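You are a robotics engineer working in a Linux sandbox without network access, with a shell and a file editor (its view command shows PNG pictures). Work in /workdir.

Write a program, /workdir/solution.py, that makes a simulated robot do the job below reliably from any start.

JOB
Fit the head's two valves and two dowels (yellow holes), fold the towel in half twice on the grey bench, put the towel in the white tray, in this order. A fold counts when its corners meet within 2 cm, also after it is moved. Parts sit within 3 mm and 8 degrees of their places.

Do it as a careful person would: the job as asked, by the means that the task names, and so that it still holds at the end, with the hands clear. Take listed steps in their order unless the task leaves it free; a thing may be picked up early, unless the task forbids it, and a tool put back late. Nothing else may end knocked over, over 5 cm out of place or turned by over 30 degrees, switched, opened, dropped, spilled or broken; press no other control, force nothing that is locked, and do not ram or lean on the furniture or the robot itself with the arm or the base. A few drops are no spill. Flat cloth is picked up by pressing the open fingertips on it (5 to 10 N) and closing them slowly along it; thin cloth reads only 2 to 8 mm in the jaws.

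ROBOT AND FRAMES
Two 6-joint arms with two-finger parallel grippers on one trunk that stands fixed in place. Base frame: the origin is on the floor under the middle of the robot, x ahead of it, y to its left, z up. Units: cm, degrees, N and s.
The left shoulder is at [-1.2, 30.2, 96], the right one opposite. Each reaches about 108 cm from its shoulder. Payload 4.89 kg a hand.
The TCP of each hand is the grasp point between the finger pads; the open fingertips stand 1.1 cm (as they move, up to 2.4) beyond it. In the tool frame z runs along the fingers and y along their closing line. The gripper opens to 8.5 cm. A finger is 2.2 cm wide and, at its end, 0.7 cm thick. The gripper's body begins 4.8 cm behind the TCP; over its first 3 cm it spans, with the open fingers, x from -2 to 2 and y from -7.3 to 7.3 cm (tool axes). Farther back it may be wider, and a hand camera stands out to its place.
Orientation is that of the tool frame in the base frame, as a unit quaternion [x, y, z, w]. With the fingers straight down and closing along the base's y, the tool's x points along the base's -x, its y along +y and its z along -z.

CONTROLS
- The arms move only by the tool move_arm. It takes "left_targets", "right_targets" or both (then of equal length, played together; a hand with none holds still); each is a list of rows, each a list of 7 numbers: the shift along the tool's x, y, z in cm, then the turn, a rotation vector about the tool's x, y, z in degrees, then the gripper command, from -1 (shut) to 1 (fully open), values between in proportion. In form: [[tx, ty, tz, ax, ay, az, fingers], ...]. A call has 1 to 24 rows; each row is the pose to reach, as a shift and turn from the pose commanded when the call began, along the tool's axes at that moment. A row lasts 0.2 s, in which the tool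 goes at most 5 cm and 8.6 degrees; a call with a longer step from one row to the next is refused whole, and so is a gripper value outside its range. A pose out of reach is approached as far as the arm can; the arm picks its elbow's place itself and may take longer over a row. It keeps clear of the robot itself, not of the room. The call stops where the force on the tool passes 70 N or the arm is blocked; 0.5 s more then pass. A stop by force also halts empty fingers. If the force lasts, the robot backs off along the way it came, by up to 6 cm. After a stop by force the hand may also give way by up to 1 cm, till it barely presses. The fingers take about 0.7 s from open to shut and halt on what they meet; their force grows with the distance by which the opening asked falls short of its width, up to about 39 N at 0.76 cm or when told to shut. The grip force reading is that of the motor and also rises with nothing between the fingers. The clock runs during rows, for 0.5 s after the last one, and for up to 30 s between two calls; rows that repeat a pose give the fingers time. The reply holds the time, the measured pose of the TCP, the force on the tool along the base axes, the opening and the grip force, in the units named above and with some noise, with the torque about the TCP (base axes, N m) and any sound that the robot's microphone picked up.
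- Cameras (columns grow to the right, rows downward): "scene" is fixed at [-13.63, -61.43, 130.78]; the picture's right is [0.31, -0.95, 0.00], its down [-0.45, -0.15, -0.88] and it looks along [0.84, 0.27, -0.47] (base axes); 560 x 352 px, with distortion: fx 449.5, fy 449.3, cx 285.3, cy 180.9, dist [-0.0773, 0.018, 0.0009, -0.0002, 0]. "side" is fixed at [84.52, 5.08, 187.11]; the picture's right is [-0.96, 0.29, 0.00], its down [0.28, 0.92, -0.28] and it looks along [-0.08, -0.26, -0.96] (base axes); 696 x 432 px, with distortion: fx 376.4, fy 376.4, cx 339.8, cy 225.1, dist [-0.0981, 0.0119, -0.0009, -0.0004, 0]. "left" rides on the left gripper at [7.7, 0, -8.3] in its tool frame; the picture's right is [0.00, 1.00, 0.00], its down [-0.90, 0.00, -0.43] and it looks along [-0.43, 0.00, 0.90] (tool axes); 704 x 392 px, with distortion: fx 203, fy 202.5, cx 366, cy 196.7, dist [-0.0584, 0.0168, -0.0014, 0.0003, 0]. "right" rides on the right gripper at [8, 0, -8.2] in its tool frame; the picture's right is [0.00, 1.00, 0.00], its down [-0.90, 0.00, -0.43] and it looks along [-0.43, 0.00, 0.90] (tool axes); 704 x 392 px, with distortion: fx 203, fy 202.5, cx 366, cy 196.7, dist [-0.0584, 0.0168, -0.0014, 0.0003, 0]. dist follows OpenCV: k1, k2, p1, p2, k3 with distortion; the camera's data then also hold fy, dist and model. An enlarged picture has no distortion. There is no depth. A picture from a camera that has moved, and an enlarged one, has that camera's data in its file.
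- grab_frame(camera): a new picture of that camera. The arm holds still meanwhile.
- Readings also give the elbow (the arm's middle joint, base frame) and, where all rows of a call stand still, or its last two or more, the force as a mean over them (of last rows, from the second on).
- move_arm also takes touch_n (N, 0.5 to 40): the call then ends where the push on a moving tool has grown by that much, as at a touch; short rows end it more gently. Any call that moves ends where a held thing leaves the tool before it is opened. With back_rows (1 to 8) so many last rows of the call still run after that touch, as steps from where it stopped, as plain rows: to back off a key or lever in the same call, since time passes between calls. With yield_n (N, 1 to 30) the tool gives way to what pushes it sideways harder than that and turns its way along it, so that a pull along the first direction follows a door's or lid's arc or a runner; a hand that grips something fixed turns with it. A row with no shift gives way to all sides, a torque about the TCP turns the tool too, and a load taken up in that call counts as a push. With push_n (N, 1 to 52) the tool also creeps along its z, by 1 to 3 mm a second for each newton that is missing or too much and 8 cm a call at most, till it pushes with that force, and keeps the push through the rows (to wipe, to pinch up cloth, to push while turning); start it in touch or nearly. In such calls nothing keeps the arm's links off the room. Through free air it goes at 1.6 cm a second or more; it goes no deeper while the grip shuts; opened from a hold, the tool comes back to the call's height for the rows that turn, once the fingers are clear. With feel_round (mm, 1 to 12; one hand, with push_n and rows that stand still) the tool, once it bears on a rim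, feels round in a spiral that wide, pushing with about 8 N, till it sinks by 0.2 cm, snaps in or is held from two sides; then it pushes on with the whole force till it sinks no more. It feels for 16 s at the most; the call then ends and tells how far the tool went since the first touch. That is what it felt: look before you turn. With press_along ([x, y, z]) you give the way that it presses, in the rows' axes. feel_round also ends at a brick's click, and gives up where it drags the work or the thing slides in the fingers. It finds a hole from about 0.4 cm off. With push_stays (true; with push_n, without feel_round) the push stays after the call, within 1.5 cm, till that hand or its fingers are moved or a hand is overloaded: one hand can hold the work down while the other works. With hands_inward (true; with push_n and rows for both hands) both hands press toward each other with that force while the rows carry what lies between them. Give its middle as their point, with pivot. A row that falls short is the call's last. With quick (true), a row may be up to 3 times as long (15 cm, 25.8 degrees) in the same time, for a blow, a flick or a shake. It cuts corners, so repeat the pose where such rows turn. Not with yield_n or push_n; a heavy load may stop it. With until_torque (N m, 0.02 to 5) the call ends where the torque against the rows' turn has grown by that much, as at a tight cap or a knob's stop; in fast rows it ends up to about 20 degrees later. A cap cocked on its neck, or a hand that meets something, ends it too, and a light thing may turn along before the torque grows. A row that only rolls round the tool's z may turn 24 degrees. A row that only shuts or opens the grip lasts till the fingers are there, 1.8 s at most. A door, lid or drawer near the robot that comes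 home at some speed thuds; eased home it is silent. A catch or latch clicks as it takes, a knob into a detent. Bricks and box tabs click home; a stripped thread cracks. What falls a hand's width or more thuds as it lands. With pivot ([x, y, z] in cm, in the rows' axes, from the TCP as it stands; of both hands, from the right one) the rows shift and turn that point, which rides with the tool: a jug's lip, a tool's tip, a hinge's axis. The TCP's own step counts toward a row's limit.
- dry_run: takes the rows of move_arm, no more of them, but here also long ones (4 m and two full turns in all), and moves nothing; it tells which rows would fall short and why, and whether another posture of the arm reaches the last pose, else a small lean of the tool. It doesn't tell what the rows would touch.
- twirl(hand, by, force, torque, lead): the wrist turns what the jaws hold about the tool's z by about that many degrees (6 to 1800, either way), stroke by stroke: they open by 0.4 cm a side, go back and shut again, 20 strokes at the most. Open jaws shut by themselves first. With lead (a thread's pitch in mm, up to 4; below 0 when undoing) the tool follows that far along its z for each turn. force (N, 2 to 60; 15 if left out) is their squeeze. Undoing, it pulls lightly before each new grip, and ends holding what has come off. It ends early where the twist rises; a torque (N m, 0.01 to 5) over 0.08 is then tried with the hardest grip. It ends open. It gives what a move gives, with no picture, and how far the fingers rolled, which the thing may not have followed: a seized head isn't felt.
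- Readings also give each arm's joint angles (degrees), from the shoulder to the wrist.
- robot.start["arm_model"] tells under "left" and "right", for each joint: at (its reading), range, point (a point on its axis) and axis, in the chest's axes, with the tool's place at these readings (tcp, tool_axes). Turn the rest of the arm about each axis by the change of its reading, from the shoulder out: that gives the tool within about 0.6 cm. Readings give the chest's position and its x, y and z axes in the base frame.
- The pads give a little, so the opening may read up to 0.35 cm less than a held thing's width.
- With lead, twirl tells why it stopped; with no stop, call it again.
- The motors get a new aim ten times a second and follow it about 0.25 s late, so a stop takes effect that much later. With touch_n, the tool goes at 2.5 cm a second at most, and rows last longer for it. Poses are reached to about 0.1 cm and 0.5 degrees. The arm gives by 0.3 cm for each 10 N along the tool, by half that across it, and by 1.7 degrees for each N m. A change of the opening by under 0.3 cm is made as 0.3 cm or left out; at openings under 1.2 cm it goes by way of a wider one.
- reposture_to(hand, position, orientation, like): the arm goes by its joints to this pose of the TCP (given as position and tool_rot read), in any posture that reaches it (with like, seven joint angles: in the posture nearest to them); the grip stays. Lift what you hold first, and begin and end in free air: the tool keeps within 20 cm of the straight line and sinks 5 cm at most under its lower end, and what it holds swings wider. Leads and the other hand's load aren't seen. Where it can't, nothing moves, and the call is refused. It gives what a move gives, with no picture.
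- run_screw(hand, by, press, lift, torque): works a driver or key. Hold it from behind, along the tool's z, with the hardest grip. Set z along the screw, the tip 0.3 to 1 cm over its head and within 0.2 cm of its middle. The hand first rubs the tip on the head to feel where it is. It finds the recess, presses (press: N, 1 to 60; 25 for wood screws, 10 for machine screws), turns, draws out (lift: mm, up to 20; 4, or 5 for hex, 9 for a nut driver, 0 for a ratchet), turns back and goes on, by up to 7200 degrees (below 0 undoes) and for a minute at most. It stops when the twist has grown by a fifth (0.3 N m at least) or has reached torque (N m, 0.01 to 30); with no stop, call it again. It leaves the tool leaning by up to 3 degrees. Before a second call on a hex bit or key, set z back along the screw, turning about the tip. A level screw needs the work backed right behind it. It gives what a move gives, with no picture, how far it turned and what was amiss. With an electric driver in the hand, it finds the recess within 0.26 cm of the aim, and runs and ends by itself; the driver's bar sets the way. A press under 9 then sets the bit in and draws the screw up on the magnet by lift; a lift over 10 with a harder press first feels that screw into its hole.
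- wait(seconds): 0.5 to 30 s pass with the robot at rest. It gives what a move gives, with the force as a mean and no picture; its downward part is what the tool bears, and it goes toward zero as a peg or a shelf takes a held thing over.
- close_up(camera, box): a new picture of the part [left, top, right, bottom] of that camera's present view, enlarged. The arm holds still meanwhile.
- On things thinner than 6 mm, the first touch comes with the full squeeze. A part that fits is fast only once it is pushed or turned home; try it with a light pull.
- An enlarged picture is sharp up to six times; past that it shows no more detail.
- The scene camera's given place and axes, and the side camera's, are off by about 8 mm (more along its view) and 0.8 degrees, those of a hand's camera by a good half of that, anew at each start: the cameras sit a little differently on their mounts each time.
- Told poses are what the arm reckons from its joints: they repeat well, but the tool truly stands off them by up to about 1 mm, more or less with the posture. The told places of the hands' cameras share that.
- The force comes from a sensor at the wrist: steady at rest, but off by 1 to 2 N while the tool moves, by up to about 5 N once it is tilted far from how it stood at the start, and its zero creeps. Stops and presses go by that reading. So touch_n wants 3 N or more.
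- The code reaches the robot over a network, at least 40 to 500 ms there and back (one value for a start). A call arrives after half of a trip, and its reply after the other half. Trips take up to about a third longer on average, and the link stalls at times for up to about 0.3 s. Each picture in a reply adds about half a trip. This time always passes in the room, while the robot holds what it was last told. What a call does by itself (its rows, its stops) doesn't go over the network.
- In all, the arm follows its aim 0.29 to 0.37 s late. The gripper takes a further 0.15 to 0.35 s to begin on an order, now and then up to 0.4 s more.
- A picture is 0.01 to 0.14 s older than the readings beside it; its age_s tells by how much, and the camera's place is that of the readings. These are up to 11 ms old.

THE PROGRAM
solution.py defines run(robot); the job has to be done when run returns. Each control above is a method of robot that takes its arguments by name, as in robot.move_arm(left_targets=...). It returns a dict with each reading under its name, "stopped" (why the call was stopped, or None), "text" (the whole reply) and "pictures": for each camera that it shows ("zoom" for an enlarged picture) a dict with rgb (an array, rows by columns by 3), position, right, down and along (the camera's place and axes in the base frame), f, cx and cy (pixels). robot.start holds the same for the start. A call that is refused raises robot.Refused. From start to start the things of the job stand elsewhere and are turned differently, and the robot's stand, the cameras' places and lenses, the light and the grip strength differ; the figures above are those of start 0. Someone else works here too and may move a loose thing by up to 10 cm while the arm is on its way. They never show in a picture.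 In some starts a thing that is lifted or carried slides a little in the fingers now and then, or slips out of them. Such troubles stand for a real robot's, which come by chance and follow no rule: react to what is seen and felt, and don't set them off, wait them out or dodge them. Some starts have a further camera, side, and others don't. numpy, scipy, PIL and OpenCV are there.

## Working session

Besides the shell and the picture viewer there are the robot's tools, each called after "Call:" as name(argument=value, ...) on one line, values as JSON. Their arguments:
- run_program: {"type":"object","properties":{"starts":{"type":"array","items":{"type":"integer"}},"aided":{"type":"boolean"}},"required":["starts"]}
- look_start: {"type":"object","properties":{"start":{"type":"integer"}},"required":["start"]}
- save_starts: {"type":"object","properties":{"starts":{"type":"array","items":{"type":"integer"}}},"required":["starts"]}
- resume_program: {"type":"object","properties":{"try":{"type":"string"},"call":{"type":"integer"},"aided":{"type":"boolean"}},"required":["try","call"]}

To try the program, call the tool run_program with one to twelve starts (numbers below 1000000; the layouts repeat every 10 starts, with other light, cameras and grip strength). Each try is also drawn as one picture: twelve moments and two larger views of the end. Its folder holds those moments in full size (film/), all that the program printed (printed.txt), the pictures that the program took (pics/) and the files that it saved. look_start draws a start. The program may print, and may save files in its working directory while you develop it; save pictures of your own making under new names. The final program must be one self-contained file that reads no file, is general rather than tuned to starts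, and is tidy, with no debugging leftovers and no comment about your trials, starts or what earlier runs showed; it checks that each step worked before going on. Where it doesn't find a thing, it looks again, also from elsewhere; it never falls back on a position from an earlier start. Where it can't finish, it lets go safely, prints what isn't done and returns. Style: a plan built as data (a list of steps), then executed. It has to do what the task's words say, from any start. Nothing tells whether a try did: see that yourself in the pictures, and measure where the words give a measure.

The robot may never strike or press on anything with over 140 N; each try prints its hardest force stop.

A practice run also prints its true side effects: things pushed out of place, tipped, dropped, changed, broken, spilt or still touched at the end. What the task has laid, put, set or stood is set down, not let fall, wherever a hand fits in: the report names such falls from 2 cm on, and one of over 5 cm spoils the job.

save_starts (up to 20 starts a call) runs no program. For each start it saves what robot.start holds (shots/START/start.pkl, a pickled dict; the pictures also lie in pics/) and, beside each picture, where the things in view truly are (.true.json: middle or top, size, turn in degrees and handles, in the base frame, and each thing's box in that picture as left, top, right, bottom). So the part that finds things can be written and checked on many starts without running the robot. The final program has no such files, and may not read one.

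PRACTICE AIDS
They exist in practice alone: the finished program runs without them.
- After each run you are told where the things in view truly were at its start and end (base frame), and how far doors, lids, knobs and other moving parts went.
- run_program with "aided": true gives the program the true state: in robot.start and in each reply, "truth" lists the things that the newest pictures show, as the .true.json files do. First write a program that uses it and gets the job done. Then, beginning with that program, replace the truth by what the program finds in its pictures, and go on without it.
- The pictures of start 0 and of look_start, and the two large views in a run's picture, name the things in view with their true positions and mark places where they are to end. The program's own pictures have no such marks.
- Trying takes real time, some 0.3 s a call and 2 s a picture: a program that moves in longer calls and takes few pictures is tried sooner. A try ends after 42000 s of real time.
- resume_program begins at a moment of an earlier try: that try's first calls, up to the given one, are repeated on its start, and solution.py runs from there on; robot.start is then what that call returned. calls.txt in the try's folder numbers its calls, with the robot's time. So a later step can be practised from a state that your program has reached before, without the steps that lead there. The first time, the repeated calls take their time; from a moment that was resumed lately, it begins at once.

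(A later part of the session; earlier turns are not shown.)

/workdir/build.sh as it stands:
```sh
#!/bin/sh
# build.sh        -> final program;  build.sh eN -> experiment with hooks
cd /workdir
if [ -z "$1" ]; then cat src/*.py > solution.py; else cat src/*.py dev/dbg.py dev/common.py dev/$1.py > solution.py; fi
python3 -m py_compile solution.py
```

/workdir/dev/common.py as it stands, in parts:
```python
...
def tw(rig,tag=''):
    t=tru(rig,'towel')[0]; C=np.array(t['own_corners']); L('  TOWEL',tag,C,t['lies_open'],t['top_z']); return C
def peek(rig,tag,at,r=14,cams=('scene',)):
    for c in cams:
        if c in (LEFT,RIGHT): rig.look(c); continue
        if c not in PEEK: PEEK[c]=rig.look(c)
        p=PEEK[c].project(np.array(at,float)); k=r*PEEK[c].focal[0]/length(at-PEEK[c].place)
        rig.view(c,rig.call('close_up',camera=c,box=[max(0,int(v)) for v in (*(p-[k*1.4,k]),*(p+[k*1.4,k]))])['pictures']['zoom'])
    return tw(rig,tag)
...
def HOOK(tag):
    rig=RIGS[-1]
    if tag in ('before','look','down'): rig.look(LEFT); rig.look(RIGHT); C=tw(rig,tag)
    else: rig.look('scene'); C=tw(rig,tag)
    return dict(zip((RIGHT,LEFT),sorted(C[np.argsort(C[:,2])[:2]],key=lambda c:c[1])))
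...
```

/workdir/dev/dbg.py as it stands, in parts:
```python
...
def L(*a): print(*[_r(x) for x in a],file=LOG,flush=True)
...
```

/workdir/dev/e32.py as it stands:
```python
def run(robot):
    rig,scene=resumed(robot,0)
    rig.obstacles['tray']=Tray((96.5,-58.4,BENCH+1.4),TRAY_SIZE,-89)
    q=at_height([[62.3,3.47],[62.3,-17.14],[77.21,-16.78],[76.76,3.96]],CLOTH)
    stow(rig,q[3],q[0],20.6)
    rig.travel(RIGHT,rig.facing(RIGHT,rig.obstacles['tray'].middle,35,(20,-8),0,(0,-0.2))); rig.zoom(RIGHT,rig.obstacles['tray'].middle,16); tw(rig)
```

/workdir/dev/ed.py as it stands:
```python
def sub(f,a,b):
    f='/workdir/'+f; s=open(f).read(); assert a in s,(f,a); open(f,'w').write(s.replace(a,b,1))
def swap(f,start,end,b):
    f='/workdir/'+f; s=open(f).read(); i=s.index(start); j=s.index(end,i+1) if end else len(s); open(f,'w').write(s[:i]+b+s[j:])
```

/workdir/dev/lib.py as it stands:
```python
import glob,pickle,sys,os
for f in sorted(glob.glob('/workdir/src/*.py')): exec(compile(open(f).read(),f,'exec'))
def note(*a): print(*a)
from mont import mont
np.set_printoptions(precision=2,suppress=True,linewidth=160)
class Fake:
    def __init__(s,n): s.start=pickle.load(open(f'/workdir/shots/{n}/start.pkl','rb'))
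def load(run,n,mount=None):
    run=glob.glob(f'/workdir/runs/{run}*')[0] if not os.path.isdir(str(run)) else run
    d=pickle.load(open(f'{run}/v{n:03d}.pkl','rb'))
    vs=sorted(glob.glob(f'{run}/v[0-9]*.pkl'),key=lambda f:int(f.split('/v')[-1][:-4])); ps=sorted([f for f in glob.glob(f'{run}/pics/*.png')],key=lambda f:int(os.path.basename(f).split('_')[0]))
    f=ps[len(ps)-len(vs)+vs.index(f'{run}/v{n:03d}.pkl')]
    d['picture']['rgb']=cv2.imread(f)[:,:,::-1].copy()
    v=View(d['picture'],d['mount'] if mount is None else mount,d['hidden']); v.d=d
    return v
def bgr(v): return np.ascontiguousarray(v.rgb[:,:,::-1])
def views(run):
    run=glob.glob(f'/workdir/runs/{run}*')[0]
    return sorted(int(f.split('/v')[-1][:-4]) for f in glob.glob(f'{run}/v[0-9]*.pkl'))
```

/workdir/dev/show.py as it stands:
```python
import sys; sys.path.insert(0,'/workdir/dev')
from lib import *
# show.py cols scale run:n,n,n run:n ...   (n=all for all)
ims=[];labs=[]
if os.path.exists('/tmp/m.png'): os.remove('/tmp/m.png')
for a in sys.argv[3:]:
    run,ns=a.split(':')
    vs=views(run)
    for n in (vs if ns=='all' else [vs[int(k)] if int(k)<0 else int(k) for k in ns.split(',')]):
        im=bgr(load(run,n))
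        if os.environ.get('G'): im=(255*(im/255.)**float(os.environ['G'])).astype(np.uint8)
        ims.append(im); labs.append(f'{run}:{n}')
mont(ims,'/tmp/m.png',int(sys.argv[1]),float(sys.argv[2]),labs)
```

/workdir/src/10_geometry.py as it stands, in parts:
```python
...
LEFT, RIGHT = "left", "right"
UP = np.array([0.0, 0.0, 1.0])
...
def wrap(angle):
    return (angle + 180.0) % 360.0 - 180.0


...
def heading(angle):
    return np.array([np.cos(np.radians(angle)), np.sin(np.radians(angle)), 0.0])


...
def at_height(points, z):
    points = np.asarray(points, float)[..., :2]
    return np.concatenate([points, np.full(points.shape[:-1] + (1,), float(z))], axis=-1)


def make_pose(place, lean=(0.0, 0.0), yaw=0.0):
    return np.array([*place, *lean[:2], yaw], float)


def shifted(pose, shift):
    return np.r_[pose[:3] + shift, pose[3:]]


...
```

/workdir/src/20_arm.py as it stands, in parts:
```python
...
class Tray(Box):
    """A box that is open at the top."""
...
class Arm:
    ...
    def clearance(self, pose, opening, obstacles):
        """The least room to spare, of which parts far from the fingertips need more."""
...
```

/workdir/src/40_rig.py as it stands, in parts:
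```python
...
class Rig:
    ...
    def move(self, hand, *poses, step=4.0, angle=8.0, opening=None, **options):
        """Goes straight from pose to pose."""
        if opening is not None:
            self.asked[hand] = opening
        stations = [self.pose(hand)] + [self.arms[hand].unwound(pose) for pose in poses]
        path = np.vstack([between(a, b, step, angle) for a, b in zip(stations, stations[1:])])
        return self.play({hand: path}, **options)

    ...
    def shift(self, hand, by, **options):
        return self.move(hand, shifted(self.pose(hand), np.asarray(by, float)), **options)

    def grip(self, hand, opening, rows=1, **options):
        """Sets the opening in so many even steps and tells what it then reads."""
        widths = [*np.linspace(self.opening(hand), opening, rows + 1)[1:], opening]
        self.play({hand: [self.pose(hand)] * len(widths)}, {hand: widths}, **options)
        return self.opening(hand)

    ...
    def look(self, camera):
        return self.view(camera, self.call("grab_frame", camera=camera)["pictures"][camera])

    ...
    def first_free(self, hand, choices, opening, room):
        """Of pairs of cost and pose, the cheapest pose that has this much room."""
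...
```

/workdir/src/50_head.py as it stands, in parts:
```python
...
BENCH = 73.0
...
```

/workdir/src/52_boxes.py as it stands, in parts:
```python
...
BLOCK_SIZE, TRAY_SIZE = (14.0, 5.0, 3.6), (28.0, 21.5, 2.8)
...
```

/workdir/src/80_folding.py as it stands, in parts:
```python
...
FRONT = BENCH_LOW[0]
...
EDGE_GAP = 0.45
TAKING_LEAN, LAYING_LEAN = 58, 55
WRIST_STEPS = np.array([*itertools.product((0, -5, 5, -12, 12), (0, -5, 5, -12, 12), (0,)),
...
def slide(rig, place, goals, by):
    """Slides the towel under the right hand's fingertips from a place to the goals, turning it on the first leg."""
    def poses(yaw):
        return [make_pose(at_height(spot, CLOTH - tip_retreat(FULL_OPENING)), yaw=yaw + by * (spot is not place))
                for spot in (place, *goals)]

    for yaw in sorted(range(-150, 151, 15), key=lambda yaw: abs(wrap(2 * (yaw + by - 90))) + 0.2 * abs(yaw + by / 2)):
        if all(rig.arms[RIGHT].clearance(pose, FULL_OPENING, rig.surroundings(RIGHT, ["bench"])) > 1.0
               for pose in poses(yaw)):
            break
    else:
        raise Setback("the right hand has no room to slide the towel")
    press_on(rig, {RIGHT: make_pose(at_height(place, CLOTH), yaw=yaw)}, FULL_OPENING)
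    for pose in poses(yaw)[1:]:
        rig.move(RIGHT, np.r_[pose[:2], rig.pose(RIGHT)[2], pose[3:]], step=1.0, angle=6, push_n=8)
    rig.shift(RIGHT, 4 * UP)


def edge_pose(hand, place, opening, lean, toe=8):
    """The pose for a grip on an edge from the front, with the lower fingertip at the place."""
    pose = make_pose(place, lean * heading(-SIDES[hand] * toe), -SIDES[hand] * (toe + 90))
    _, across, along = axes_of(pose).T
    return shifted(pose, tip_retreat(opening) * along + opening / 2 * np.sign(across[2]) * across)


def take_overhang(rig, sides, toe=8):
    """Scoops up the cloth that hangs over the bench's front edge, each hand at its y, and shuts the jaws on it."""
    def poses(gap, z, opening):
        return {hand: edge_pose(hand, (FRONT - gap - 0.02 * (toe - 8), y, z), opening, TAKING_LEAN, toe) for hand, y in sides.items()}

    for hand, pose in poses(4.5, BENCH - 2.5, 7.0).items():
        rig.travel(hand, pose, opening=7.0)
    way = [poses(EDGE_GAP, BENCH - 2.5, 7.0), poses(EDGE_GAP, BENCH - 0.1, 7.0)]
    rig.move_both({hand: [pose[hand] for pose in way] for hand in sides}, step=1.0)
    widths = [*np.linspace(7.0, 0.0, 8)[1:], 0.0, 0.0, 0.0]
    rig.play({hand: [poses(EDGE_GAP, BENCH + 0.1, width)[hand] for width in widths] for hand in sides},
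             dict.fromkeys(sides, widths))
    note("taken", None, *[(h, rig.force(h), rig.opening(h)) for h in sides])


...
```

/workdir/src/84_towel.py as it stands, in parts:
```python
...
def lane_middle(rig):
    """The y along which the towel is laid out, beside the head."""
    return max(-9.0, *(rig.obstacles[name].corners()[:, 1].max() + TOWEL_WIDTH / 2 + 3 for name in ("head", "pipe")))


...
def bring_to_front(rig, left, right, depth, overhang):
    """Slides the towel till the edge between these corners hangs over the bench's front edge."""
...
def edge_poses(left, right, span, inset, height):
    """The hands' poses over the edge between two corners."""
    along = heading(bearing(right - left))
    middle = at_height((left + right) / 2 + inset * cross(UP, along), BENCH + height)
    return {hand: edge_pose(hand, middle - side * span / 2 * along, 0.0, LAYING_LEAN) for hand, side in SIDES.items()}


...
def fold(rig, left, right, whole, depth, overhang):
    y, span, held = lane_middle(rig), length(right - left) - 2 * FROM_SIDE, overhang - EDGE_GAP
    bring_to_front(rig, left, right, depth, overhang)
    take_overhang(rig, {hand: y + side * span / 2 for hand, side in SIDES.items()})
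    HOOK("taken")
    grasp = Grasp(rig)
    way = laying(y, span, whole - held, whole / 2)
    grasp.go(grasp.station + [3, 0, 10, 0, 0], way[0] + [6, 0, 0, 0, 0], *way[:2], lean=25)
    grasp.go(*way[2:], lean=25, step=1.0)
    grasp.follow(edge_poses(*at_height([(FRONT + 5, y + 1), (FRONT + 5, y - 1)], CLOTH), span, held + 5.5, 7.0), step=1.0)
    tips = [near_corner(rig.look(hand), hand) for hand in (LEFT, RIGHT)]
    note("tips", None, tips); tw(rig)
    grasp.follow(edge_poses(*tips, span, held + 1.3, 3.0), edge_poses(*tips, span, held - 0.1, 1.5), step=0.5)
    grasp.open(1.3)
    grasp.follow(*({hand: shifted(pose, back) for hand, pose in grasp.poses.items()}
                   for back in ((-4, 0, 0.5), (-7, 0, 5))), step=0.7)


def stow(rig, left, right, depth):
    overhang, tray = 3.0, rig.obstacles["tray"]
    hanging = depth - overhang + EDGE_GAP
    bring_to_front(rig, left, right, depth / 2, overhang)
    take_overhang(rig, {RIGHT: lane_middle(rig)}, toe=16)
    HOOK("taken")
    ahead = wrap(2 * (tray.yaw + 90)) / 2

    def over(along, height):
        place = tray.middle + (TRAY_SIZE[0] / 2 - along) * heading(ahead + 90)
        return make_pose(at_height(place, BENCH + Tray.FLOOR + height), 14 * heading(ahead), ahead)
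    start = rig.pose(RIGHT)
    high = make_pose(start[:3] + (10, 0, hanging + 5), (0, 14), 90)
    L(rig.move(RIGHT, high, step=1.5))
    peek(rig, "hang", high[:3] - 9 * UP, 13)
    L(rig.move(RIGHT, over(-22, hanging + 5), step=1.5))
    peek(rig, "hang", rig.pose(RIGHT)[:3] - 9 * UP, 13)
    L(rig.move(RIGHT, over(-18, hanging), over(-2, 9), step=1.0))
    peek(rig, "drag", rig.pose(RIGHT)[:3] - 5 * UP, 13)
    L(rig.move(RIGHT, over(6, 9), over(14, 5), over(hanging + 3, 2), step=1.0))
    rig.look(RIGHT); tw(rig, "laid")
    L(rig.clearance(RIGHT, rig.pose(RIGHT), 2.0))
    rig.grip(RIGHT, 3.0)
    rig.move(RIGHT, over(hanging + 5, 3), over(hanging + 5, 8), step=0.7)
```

```bash
cd /workdir/dev && python3 - <<'E'
from ed import *
swap('src/84_towel.py','def stow',None,'''def stow(rig, left, right, depth, off):
    overhang, tray = 3.0, rig.obstacles["tray"]
    hanging = depth - overhang + EDGE_GAP
    bring_to_front(rig, left, right, depth / 2, overhang)
    take_overhang(rig, {RIGHT: (lane_middle(rig) + off, -90)})
    HOOK("taken")
    ahead = wrap(2 * (tray.yaw + 90)) / 2

    def over(along, height, tilts):
        place = at_height(tray.middle + (along - depth / 2) * heading(ahead + 90) - off * heading(ahead), BENCH + Tray.FLOOR + height)
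        poses = [make_pose(place, tilt * heading(ahead - 90) + 3 * heading(ahead), ahead) for tilt in tilts]
        return max(poses, key=lambda pose: min(rig.clearance(RIGHT, pose, 1.5), 1.5))
    start = rig.pose(RIGHT)[:3]
    peel = [make_pose(start + shift, (lean, 0), -90) for shift, lean in (((1, 0, 2), 25), ((4, 0, 5), 0), ((12, 0, hanging - 3), 0), ((12, 0, hanging + 4), 0))]
    L(rig.move(RIGHT, *peel, step=1.2))
    peek(rig, "hang", rig.pose(RIGHT)[:3] - 9 * UP, 13)
    tilts = range(0, 41, 5)
    way = [over(45, hanging + 4, tilts), over(2, hanging + 4, tilts), over(0.5, hanging + 1, tilts)]
    L(way, rig.move(RIGHT, *way, step=1.5))
    peek(rig, "hang", rig.pose(RIGHT)[:3] - 9 * UP, 13)
    way = [over(5, hanging - 2, tilts), over(12, hanging - 9, tilts), over(hanging - 1.8, 3.5, [25]), over(hanging - 0.5, 1.6, [35, 30, 25])]
    L(way, rig.move(RIGHT, *way, step=0.8))
    rig.look(RIGHT); tw(rig, "laid")
    L(rig.clearance(RIGHT, rig.pose(RIGHT), 2.0))
    rig.grip(RIGHT, 1.6)
    rig.move(RIGHT, over(hanging + 2, 4.5, [25]), over(hanging + 3, 9, [25]), step=0.7)
''')
swap('src/80_folding.py','def edge_pose','    _, across','''def edge_pose(place, opening, lean, yaw):
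    """The pose for a grip on an edge from the front, with the lower fingertip at the place."""
    pose = make_pose(place, lean * heading(yaw - 90 * np.sign(yaw)), yaw)
''')
swap('src/80_folding.py','def take_overhang','    for hand, pose in poses(4.5','''def take_overhang(rig, sides):
    """Scoops up the cloth that juts over the bench's front edge, each hand at its y and yaw, and shuts the jaws."""
    def poses(gap, z, opening):
        return {hand: edge_pose((FRONT - gap, y, z), opening, TAKING_LEAN, yaw) for hand, (y, yaw) in sides.items()}

''')
sub('src/80_folding.py','TAKING_LEAN, LAYING_LEAN = 58, 55','TAKING_LEAN, LAYING_LEAN, TOED_IN = 58, 55, 98')
sub('src/84_towel.py','edge_pose(hand, middle - side * span / 2 * along, 0.0, LAYING_LEAN)','edge_pose(middle - side * span / 2 * along, 0.0, LAYING_LEAN, -side * TOED_IN)')
sub('src/84_towel.py','{hand: y + side * span / 2 for','{hand: (y + side * span / 2, -side * TOED_IN) for')
sub('src/80_folding.py','    rig.shift(RIGHT, 4 * UP)\n','''    above = shifted(rig.pose(RIGHT), 4 * UP)
    if rig.move(RIGHT, above):
        rig.move(RIGHT, above)
''')
sub('dev/e32.py','20.6)','20.6,-1.0)')
E
cd .. && ./build.sh e32
```

```text
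(no output)
```

Call:
resume_program(try="042_start0", call=130, aided=true)

```text
start 0: the program ran to its end; ended at 333 s after 29 calls; force stops 0; side effects: none; picture: runs/045_start0/film.png
truly, at the start (base frame, cm): scraped cylinder head middle [69.5, -38.2, 78.0], turned -144.0 degrees; big lapped valve middle [66.7, -69.8, 73.8], turned 112.0 degrees; small lapped valve middle [75.7, -69.7, 73.7], turned 166.0 degrees; dowel sleeve middle [63.4, -57.9, 77.6], turned -94.0 degrees; dowel sleeve middle [63.1, -61.3, 77.6], turned -94.0 degrees; towel middle [84.3, -5.0, 74.8], its own corners [[82.3, -8.0, 73.1], [85.6, -15.5, 75.6], [96.4, -8.4, 73.1], [78.0, 8.6, 73.1]], 30% lying open; grey bench top [83.4, -28.8, 73.0], turned -90.0 degrees; white tray top [96.5, -58.4, 73.4], turned -89.0 degrees; valve block middle [68.0, -59.9, 75.2], turned -94.0 degrees
truly, at the end (base frame, cm): scraped cylinder head middle [69.5, -38.2, 78.0], turned -144.0 degrees; big lapped valve middle [66.7, -69.8, 73.8], turned 112.0 degrees; small lapped valve middle [75.7, -69.7, 73.7], turned 166.0 degrees; dowel sleeve middle [63.4, -57.9, 77.6], turned -94.0 degrees; dowel sleeve middle [63.1, -61.3, 77.6], turned -94.0 degrees; towel middle [97.6, -56.8, 74.1], its own corners [[104.3, -57.6, 73.5], [105.2, -61.5, 73.5], [105.6, -60.8, 73.7], [105.4, -59.8, 73.7]], 20% lying open; grey bench top [83.4, -28.8, 73.0], turned -90.0 degrees; white tray top [96.5, -58.4, 73.4], turned -89.0 degrees; white tray middle [96.5, -58.4, 74.4], turned -89.0 degrees; valve block middle [68.0, -59.9, 75.2], turned -94.0 degrees
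```

```bash
cd /workdir && cat runs/045*/log.txt | grep -v ' at ' | cut -c1-260; tail -1 runs/045*/calls.txt; G=0.7 python3 dev/show.py 4 0.55 045:-4,-3,-2,-1
```

```text
10 295s taken ['right', [-0.2, -0.1, 3.7], 1.24]
  TOWEL taken [[74.3, -14.2, 73.7], [74.3, -13.8, 73.1], [74.2, -14.2, 73.2], [74.5, -14.4, 73.5]] 0.25 75.1
None
  TOWEL hang [[70.6, -14.9, 78.4], [69.2, -14.5, 77.9], [69.4, -15.0, 78.3], [70.4, -15.0, 78.0]] 0.06 98.3
[[96.89, -23.69, 95.45, 3.0, 0.05, 1.0], [97.64, -66.68, 95.45, 3.0, 0.05, 1.0], [97.67, -68.18, 92.45, 3.0, 0.05, 1.0]] right hand out of reach, approached as far as the arm can
  TOWEL hang [[101.2, -23.5, 78.7], [99.9, -24.8, 78.1], [100.5, -24.8, 78.6], [101.2, -23.9, 78.3]] 0.05 98.7
[[97.59, -63.68, 89.45, 3.61, -34.94, 1.0], [97.47, -56.68, 82.45, 3.17, -9.95, 1.0], [97.4, -52.43, 76.9, 3.44, -24.94, 1.0], [97.37, -51.13, 75.0, 3.44, -24.94, 1.0]] None
  TOWEL laid [[104.3, -57.5, 73.5], [105.2, -61.5, 73.5], [105.6, -60.8, 73.7], [105.4, -59.8, 73.7]] 0.18 77.8
0.82
  TOWEL  [[104.3, -57.6, 73.5], [105.2, -61.5, 73.5], [105.6, -60.8, 73.7], [105.4, -59.8, 73.7]] 0.2 76.2
159 332.5 s close_up
```

View /tmp/m.png

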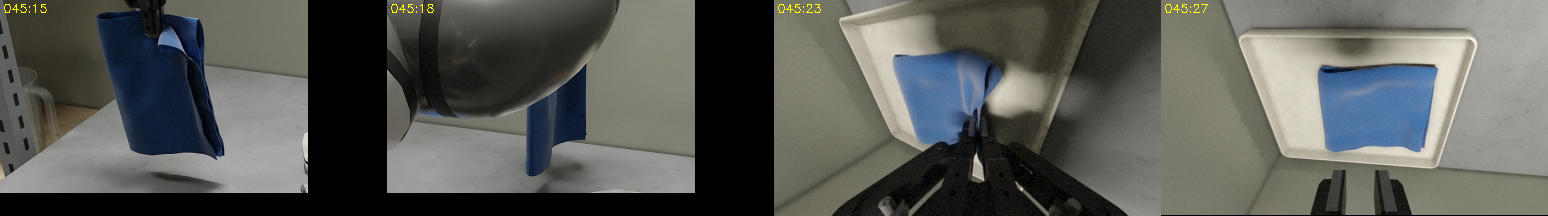

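```bash
cd /workdir/dev && python3 - <<'E'
from ed import *
sub('src/84_towel.py','overhang, tray = 3.0,','overhang, tray = 2.2,')
swap('src/84_towel.py','        poses = [make_pose(place, tilt','    start = rig.pose','''        return rig.first_free(RIGHT, [(abs(tilt - tilts) + 3 * toe, make_pose(place, tilt * heading(ahead - 90) + toe * heading(ahead), ahead))
                                      for tilt in range(0, 41, 5) for toe in range(4, 21, 2)], 1.5, min(1.5, height / 3))
''')
sub('src/84_towel.py','tilts = range(0, 41, 5)','tilts = 10')
sub('src/84_towel.py','[35, 30, 25]','30')
for k in range(3): sub('src/84_towel.py','[25]','25')
sub('src/84_towel.py','over(45, hanging + 4, tilts), over(2, hanging + 4, tilts)','over(35, hanging + 5, tilts), over(2, hanging + 4, tilts)')
sub('src/80_folding.py','    way = [poses(EDGE_GAP, BENCH - 2.5','    HOOK("before")\n    way = [poses(EDGE_GAP, BENCH - 2.5')
E
cd .. && ./build.sh e32
```

```text
(no output)
```

Call:
resume_program(try="042_start0", call=130, aided=true)

```text
start 0: the program ran to its end; ended at 330 s after 30 calls; force stops 0; side effects: none; picture: runs/046_start0/film.png
truly, at the start (base frame, cm): scraped cylinder head middle [69.5, -38.2, 78.0], turned -144.0 degrees; big lapped valve middle [66.7, -69.8, 73.8], turned 112.0 degrees; small lapped valve middle [75.7, -69.7, 73.7], turned 166.0 degrees; dowel sleeve middle [63.4, -57.9, 77.6], turned -94.0 degrees; dowel sleeve middle [63.1, -61.3, 77.6], turned -94.0 degrees; towel middle [84.3, -5.0, 74.8], its own corners [[82.3, -8.0, 73.1], [85.6, -15.5, 75.6], [96.4, -8.4, 73.1], [78.0, 8.6, 73.1]], 30% lying open; grey bench top [83.4, -28.8, 73.0], turned -90.0 degrees; white tray top [96.5, -58.4, 73.4], turned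 -89.0 degrees; valve block middle [68.0, -59.9, 75.2], turned -94.0 degrees
truly, at the end (base frame, cm): scraped cylinder head middle [69.5, -38.2, 78.0], turned -144.0 degrees; big lapped valve middle [66.7, -69.8, 73.8], turned 112.0 degrees; small lapped valve middle [75.7, -69.7, 73.7], turned 166.0 degrees; dowel sleeve middle [63.4, -57.9, 77.6], turned -94.0 degrees; dowel sleeve middle [63.1, -61.3, 77.6], turned -94.0 degrees; towel middle [97.4, -58.2, 74.0], its own corners [[105.4, -64.0, 73.6], [103.8, -68.4, 73.6], [105.0, -67.7, 73.6], [105.6, -66.9, 73.5]], 26% lying open; grey bench top [83.4, -28.8, 73.0], turned -90.0 degrees; white tray top [96.5, -58.4, 73.4], turned -89.0 degrees; white tray middle [96.5, -58.4, 74.4], turned -89.0 degrees; valve block middle [68.0, -59.9, 75.2], turned -94.0 degrees
```

```bash
cd /workdir && cat runs/046*/log.txt | grep -v ' at ' | cut -c1-260; tail -1 runs/046*/calls.txt; G=0.7 python3 dev/show.py 3 0.55 046:-7,-4,-3,-2,-1
```

```text
  TOWEL before [[75.5, -14.3, 73.7], [75.5, -13.8, 73.1], [75.4, -14.2, 73.2], [75.7, -14.5, 73.5]] 0.25 74.7
12 296s taken ['right', [0.9, -1.1, 11.1], 0.31]
  TOWEL taken [[75.3, -14.3, 73.7], [75.3, -13.8, 73.1], [75.1, -14.3, 73.2], [75.5, -14.5, 73.5]] 0.25 74.9
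None
  TOWEL hang [[70.7, -14.1, 78.0], [68.8, -13.4, 77.7], [69.2, -14.2, 78.1], [70.6, -14.3, 77.7]] 0.05 98.4
[[97.07, -33.69, 97.25, 10.17, -9.82, 1.0], [97.64, -66.68, 96.25, 8.52, -29.86, 1.0], [97.67, -68.18, 93.25, 8.44, -24.86, 1.0]] None
  TOWEL hang [[106.0, -67.4, 75.5], [105.6, -69.6, 75.6], [106.3, -69.1, 76.1], [106.2, -67.5, 75.4]] 0.06 95.8
[[97.59, -63.68, 90.25, 6.35, -19.89, 1.0], [97.47, -56.68, 83.25, 4.17, -9.93, 1.0], [97.38, -51.63, 76.9, 4.44, -24.93, 1.0], [97.36, -50.33, 75.0, 4.52, -29.93, 1.0]] None
  TOWEL laid [[105.4, -64.0, 73.6], [103.8, -68.3, 73.6], [105.0, -67.7, 73.6], [105.6, -66.9, 73.5]] 0.24 77.2
0.74
  TOWEL  [[105.4, -64.0, 73.6], [103.8, -68.4, 73.6], [105.0, -67.7, 73.6], [105.6, -66.9, 73.5]] 0.26 75.5
160 329.5 s close_up
```

View /tmp/m.png

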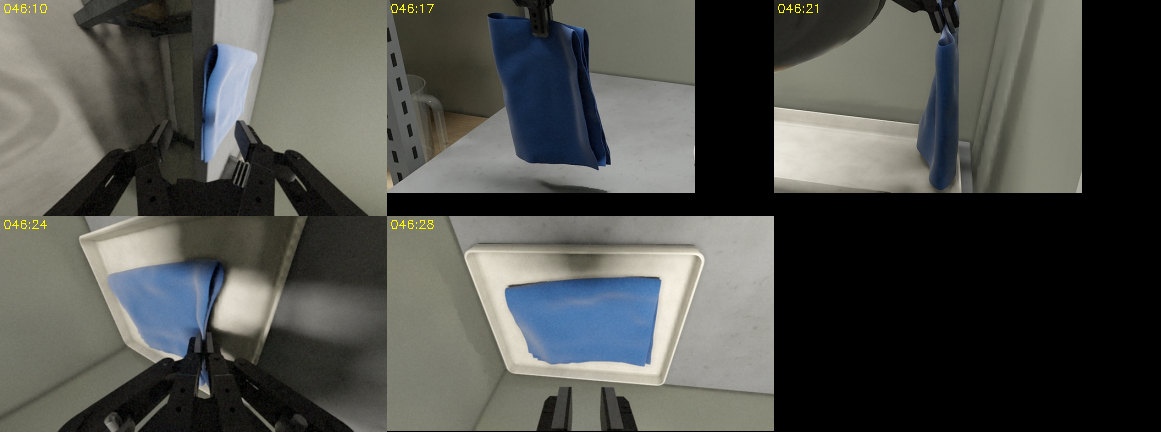

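```bash
cd /workdir/dev && python3 - <<'E'
from ed import *
swap('src/84_towel.py','def stow',None,'''def stow(rig, left, right, depth):
    overhang, tray = 2.2, rig.obstacles["tray"]
    hanging, ahead = depth - overhang + EDGE_GAP, wrap(2 * (tray.yaw + 90)) / 2
    rim = at_height(tray.middle, BENCH + Tray.FLOOR) + TRAY_SIZE[0] / 2 * heading(ahead + 90)

    def over(beyond, height):
        place = rim + beyond * heading(ahead - 90) + height * UP
        choices = [(tilt + 3 * toe, make_pose(place, tilt * heading(ahead - 90) + toe * heading(ahead), ahead))
                   for tilt in range(-10, 41, 5) for toe in range(2, 25, 2)]
        return rig.first_free(RIGHT, choices, 2.0, min(1.5, height / 3))

    bring_to_front(rig, left, right, depth / 2, overhang)
    take_overhang(rig, {RIGHT: (lane_middle(rig) - 0.5, 90)})
    start, end = rig.pose(RIGHT)[:3], (TRAY_SIZE[0] - depth) / 2 + hanging
    L(rig.move(RIGHT, make_pose(start + (1, 0, 2), (25, 0), 90), make_pose(start + (4, 0, 5), yaw=90),
               make_pose(start + (12, 0, hanging - 3), yaw=90), make_pose(start + (12, 0, hanging + 4), yaw=90), step=1.2))
    way = [over(-21, hanging + 3), over(-17, hanging - 1), over(-2, 9)]
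    L(way, rig.move(RIGHT, *way, step=1.5))
    peek(rig, "drag", rig.pose(RIGHT)[:3] - 5 * UP, 13)
    way = [over(6, 9), over(13, 5), over(end - 0.5, 1.8)]
    L(way, rig.move(RIGHT, *way, step=1.0))
    rig.look(RIGHT); tw(rig, "laid")
    rig.grip(RIGHT, 1.6)
    rig.move(RIGHT, over(end + 0.5, 3), over(end + 1.5, 3.5), over(end + 1.5, 8), step=0.7)
''')
sub('dev/e32.py','20.6,-1.0)','20.6)')
sub('src/80_folding.py','    HOOK("before")\n','')
E
cd .. && ./build.sh e32
```

```text
(no output)
```

Call:
resume_program(try="042_start0", call=130, aided=true)

```text
start 0: the program ran to its end; ended at 321 s after 24 calls; force stops 0; side effects: none; picture: runs/047_start0/film.png
truly, at the start (base frame, cm): scraped cylinder head middle [69.5, -38.2, 78.0], turned -144.0 degrees; big lapped valve middle [66.7, -69.8, 73.8], turned 112.0 degrees; small lapped valve middle [75.7, -69.7, 73.7], turned 166.0 degrees; dowel sleeve middle [63.4, -57.9, 77.6], turned -94.0 degrees; dowel sleeve middle [63.1, -61.3, 77.6], turned -94.0 degrees; towel middle [84.3, -5.0, 74.8], its own corners [[82.3, -8.0, 73.1], [85.6, -15.5, 75.6], [96.4, -8.4, 73.1], [78.0, 8.6, 73.1]], 30% lying open; grey bench top [83.4, -28.8, 73.0], turned -90.0 degrees; white tray top [96.5, -58.4, 73.4], turned -89.0 degrees; valve block middle [68.0, -59.9, 75.2], turned -94.0 degrees
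truly, at the end (base frame, cm): scraped cylinder head middle [69.5, -38.2, 78.0], turned -144.0 degrees; big lapped valve middle [66.7, -69.8, 73.8], turned 112.0 degrees; small lapped valve middle [75.7, -69.7, 73.7], turned 166.0 degrees; dowel sleeve middle [63.4, -57.9, 77.6], turned -94.0 degrees; dowel sleeve middle [63.1, -61.3, 77.6], turned -94.0 degrees; towel middle [96.7, -60.2, 73.8], its own corners [[88.8, -50.9, 73.5], [90.2, -50.1, 74.1], [89.1, -50.6, 73.9], [89.1, -50.6, 73.6]], 26% lying open; grey bench top [83.4, -28.8, 73.0], turned -90.0 degrees; white tray top [96.5, -58.4, 73.4], turned -89.0 degrees; white tray middle [96.5, -58.4, 74.4], turned -89.0 degrees; valve block middle [68.0, -59.9, 75.2], turned -94.0 degrees
```

```bash
cd /workdir && cat runs/047*/log.txt | grep -v ' at ' | cut -c1-260; tail -1 runs/047*/calls.txt; G=0.7 python3 dev/show.py 3 0.55 047:-3,-2,-1
```

```text
9 292s taken ['right', [1.1, -0.1, 10.7], 0.31]
None
[[95.89, -23.41, 95.25, 7.82, 10.14, 1.0], [95.96, -27.4, 91.25, 3.82, 10.07, 1.0], [96.22, -42.4, 82.4, 1.83, 10.03, 1.0]] None
  TOWEL drag [[89.1, -30.2, 73.1], [91.0, -28.5, 73.7], [90.0, -28.9, 73.5], [89.9, -29.2, 73.2]] 0.19 84.4
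[[96.36, -50.4, 82.4, 1.83, 10.03, 1.0], [96.48, -57.4, 78.4, 2.0, 0.03, 1.0], [96.64, -66.45, 75.2, 2.35, -19.96, 1.0]] None
  TOWEL laid [[88.8, -50.9, 73.5], [90.2, -50.1, 74.1], [89.1, -50.6, 73.9], [89.1, -50.6, 73.6]] 0.23 78.2
  TOWEL  [[88.8, -50.9, 73.5], [90.2, -50.1, 74.1], [89.1, -50.6, 73.9], [89.1, -50.6, 73.6]] 0.26 75.4
154 321.2 s close_up
```

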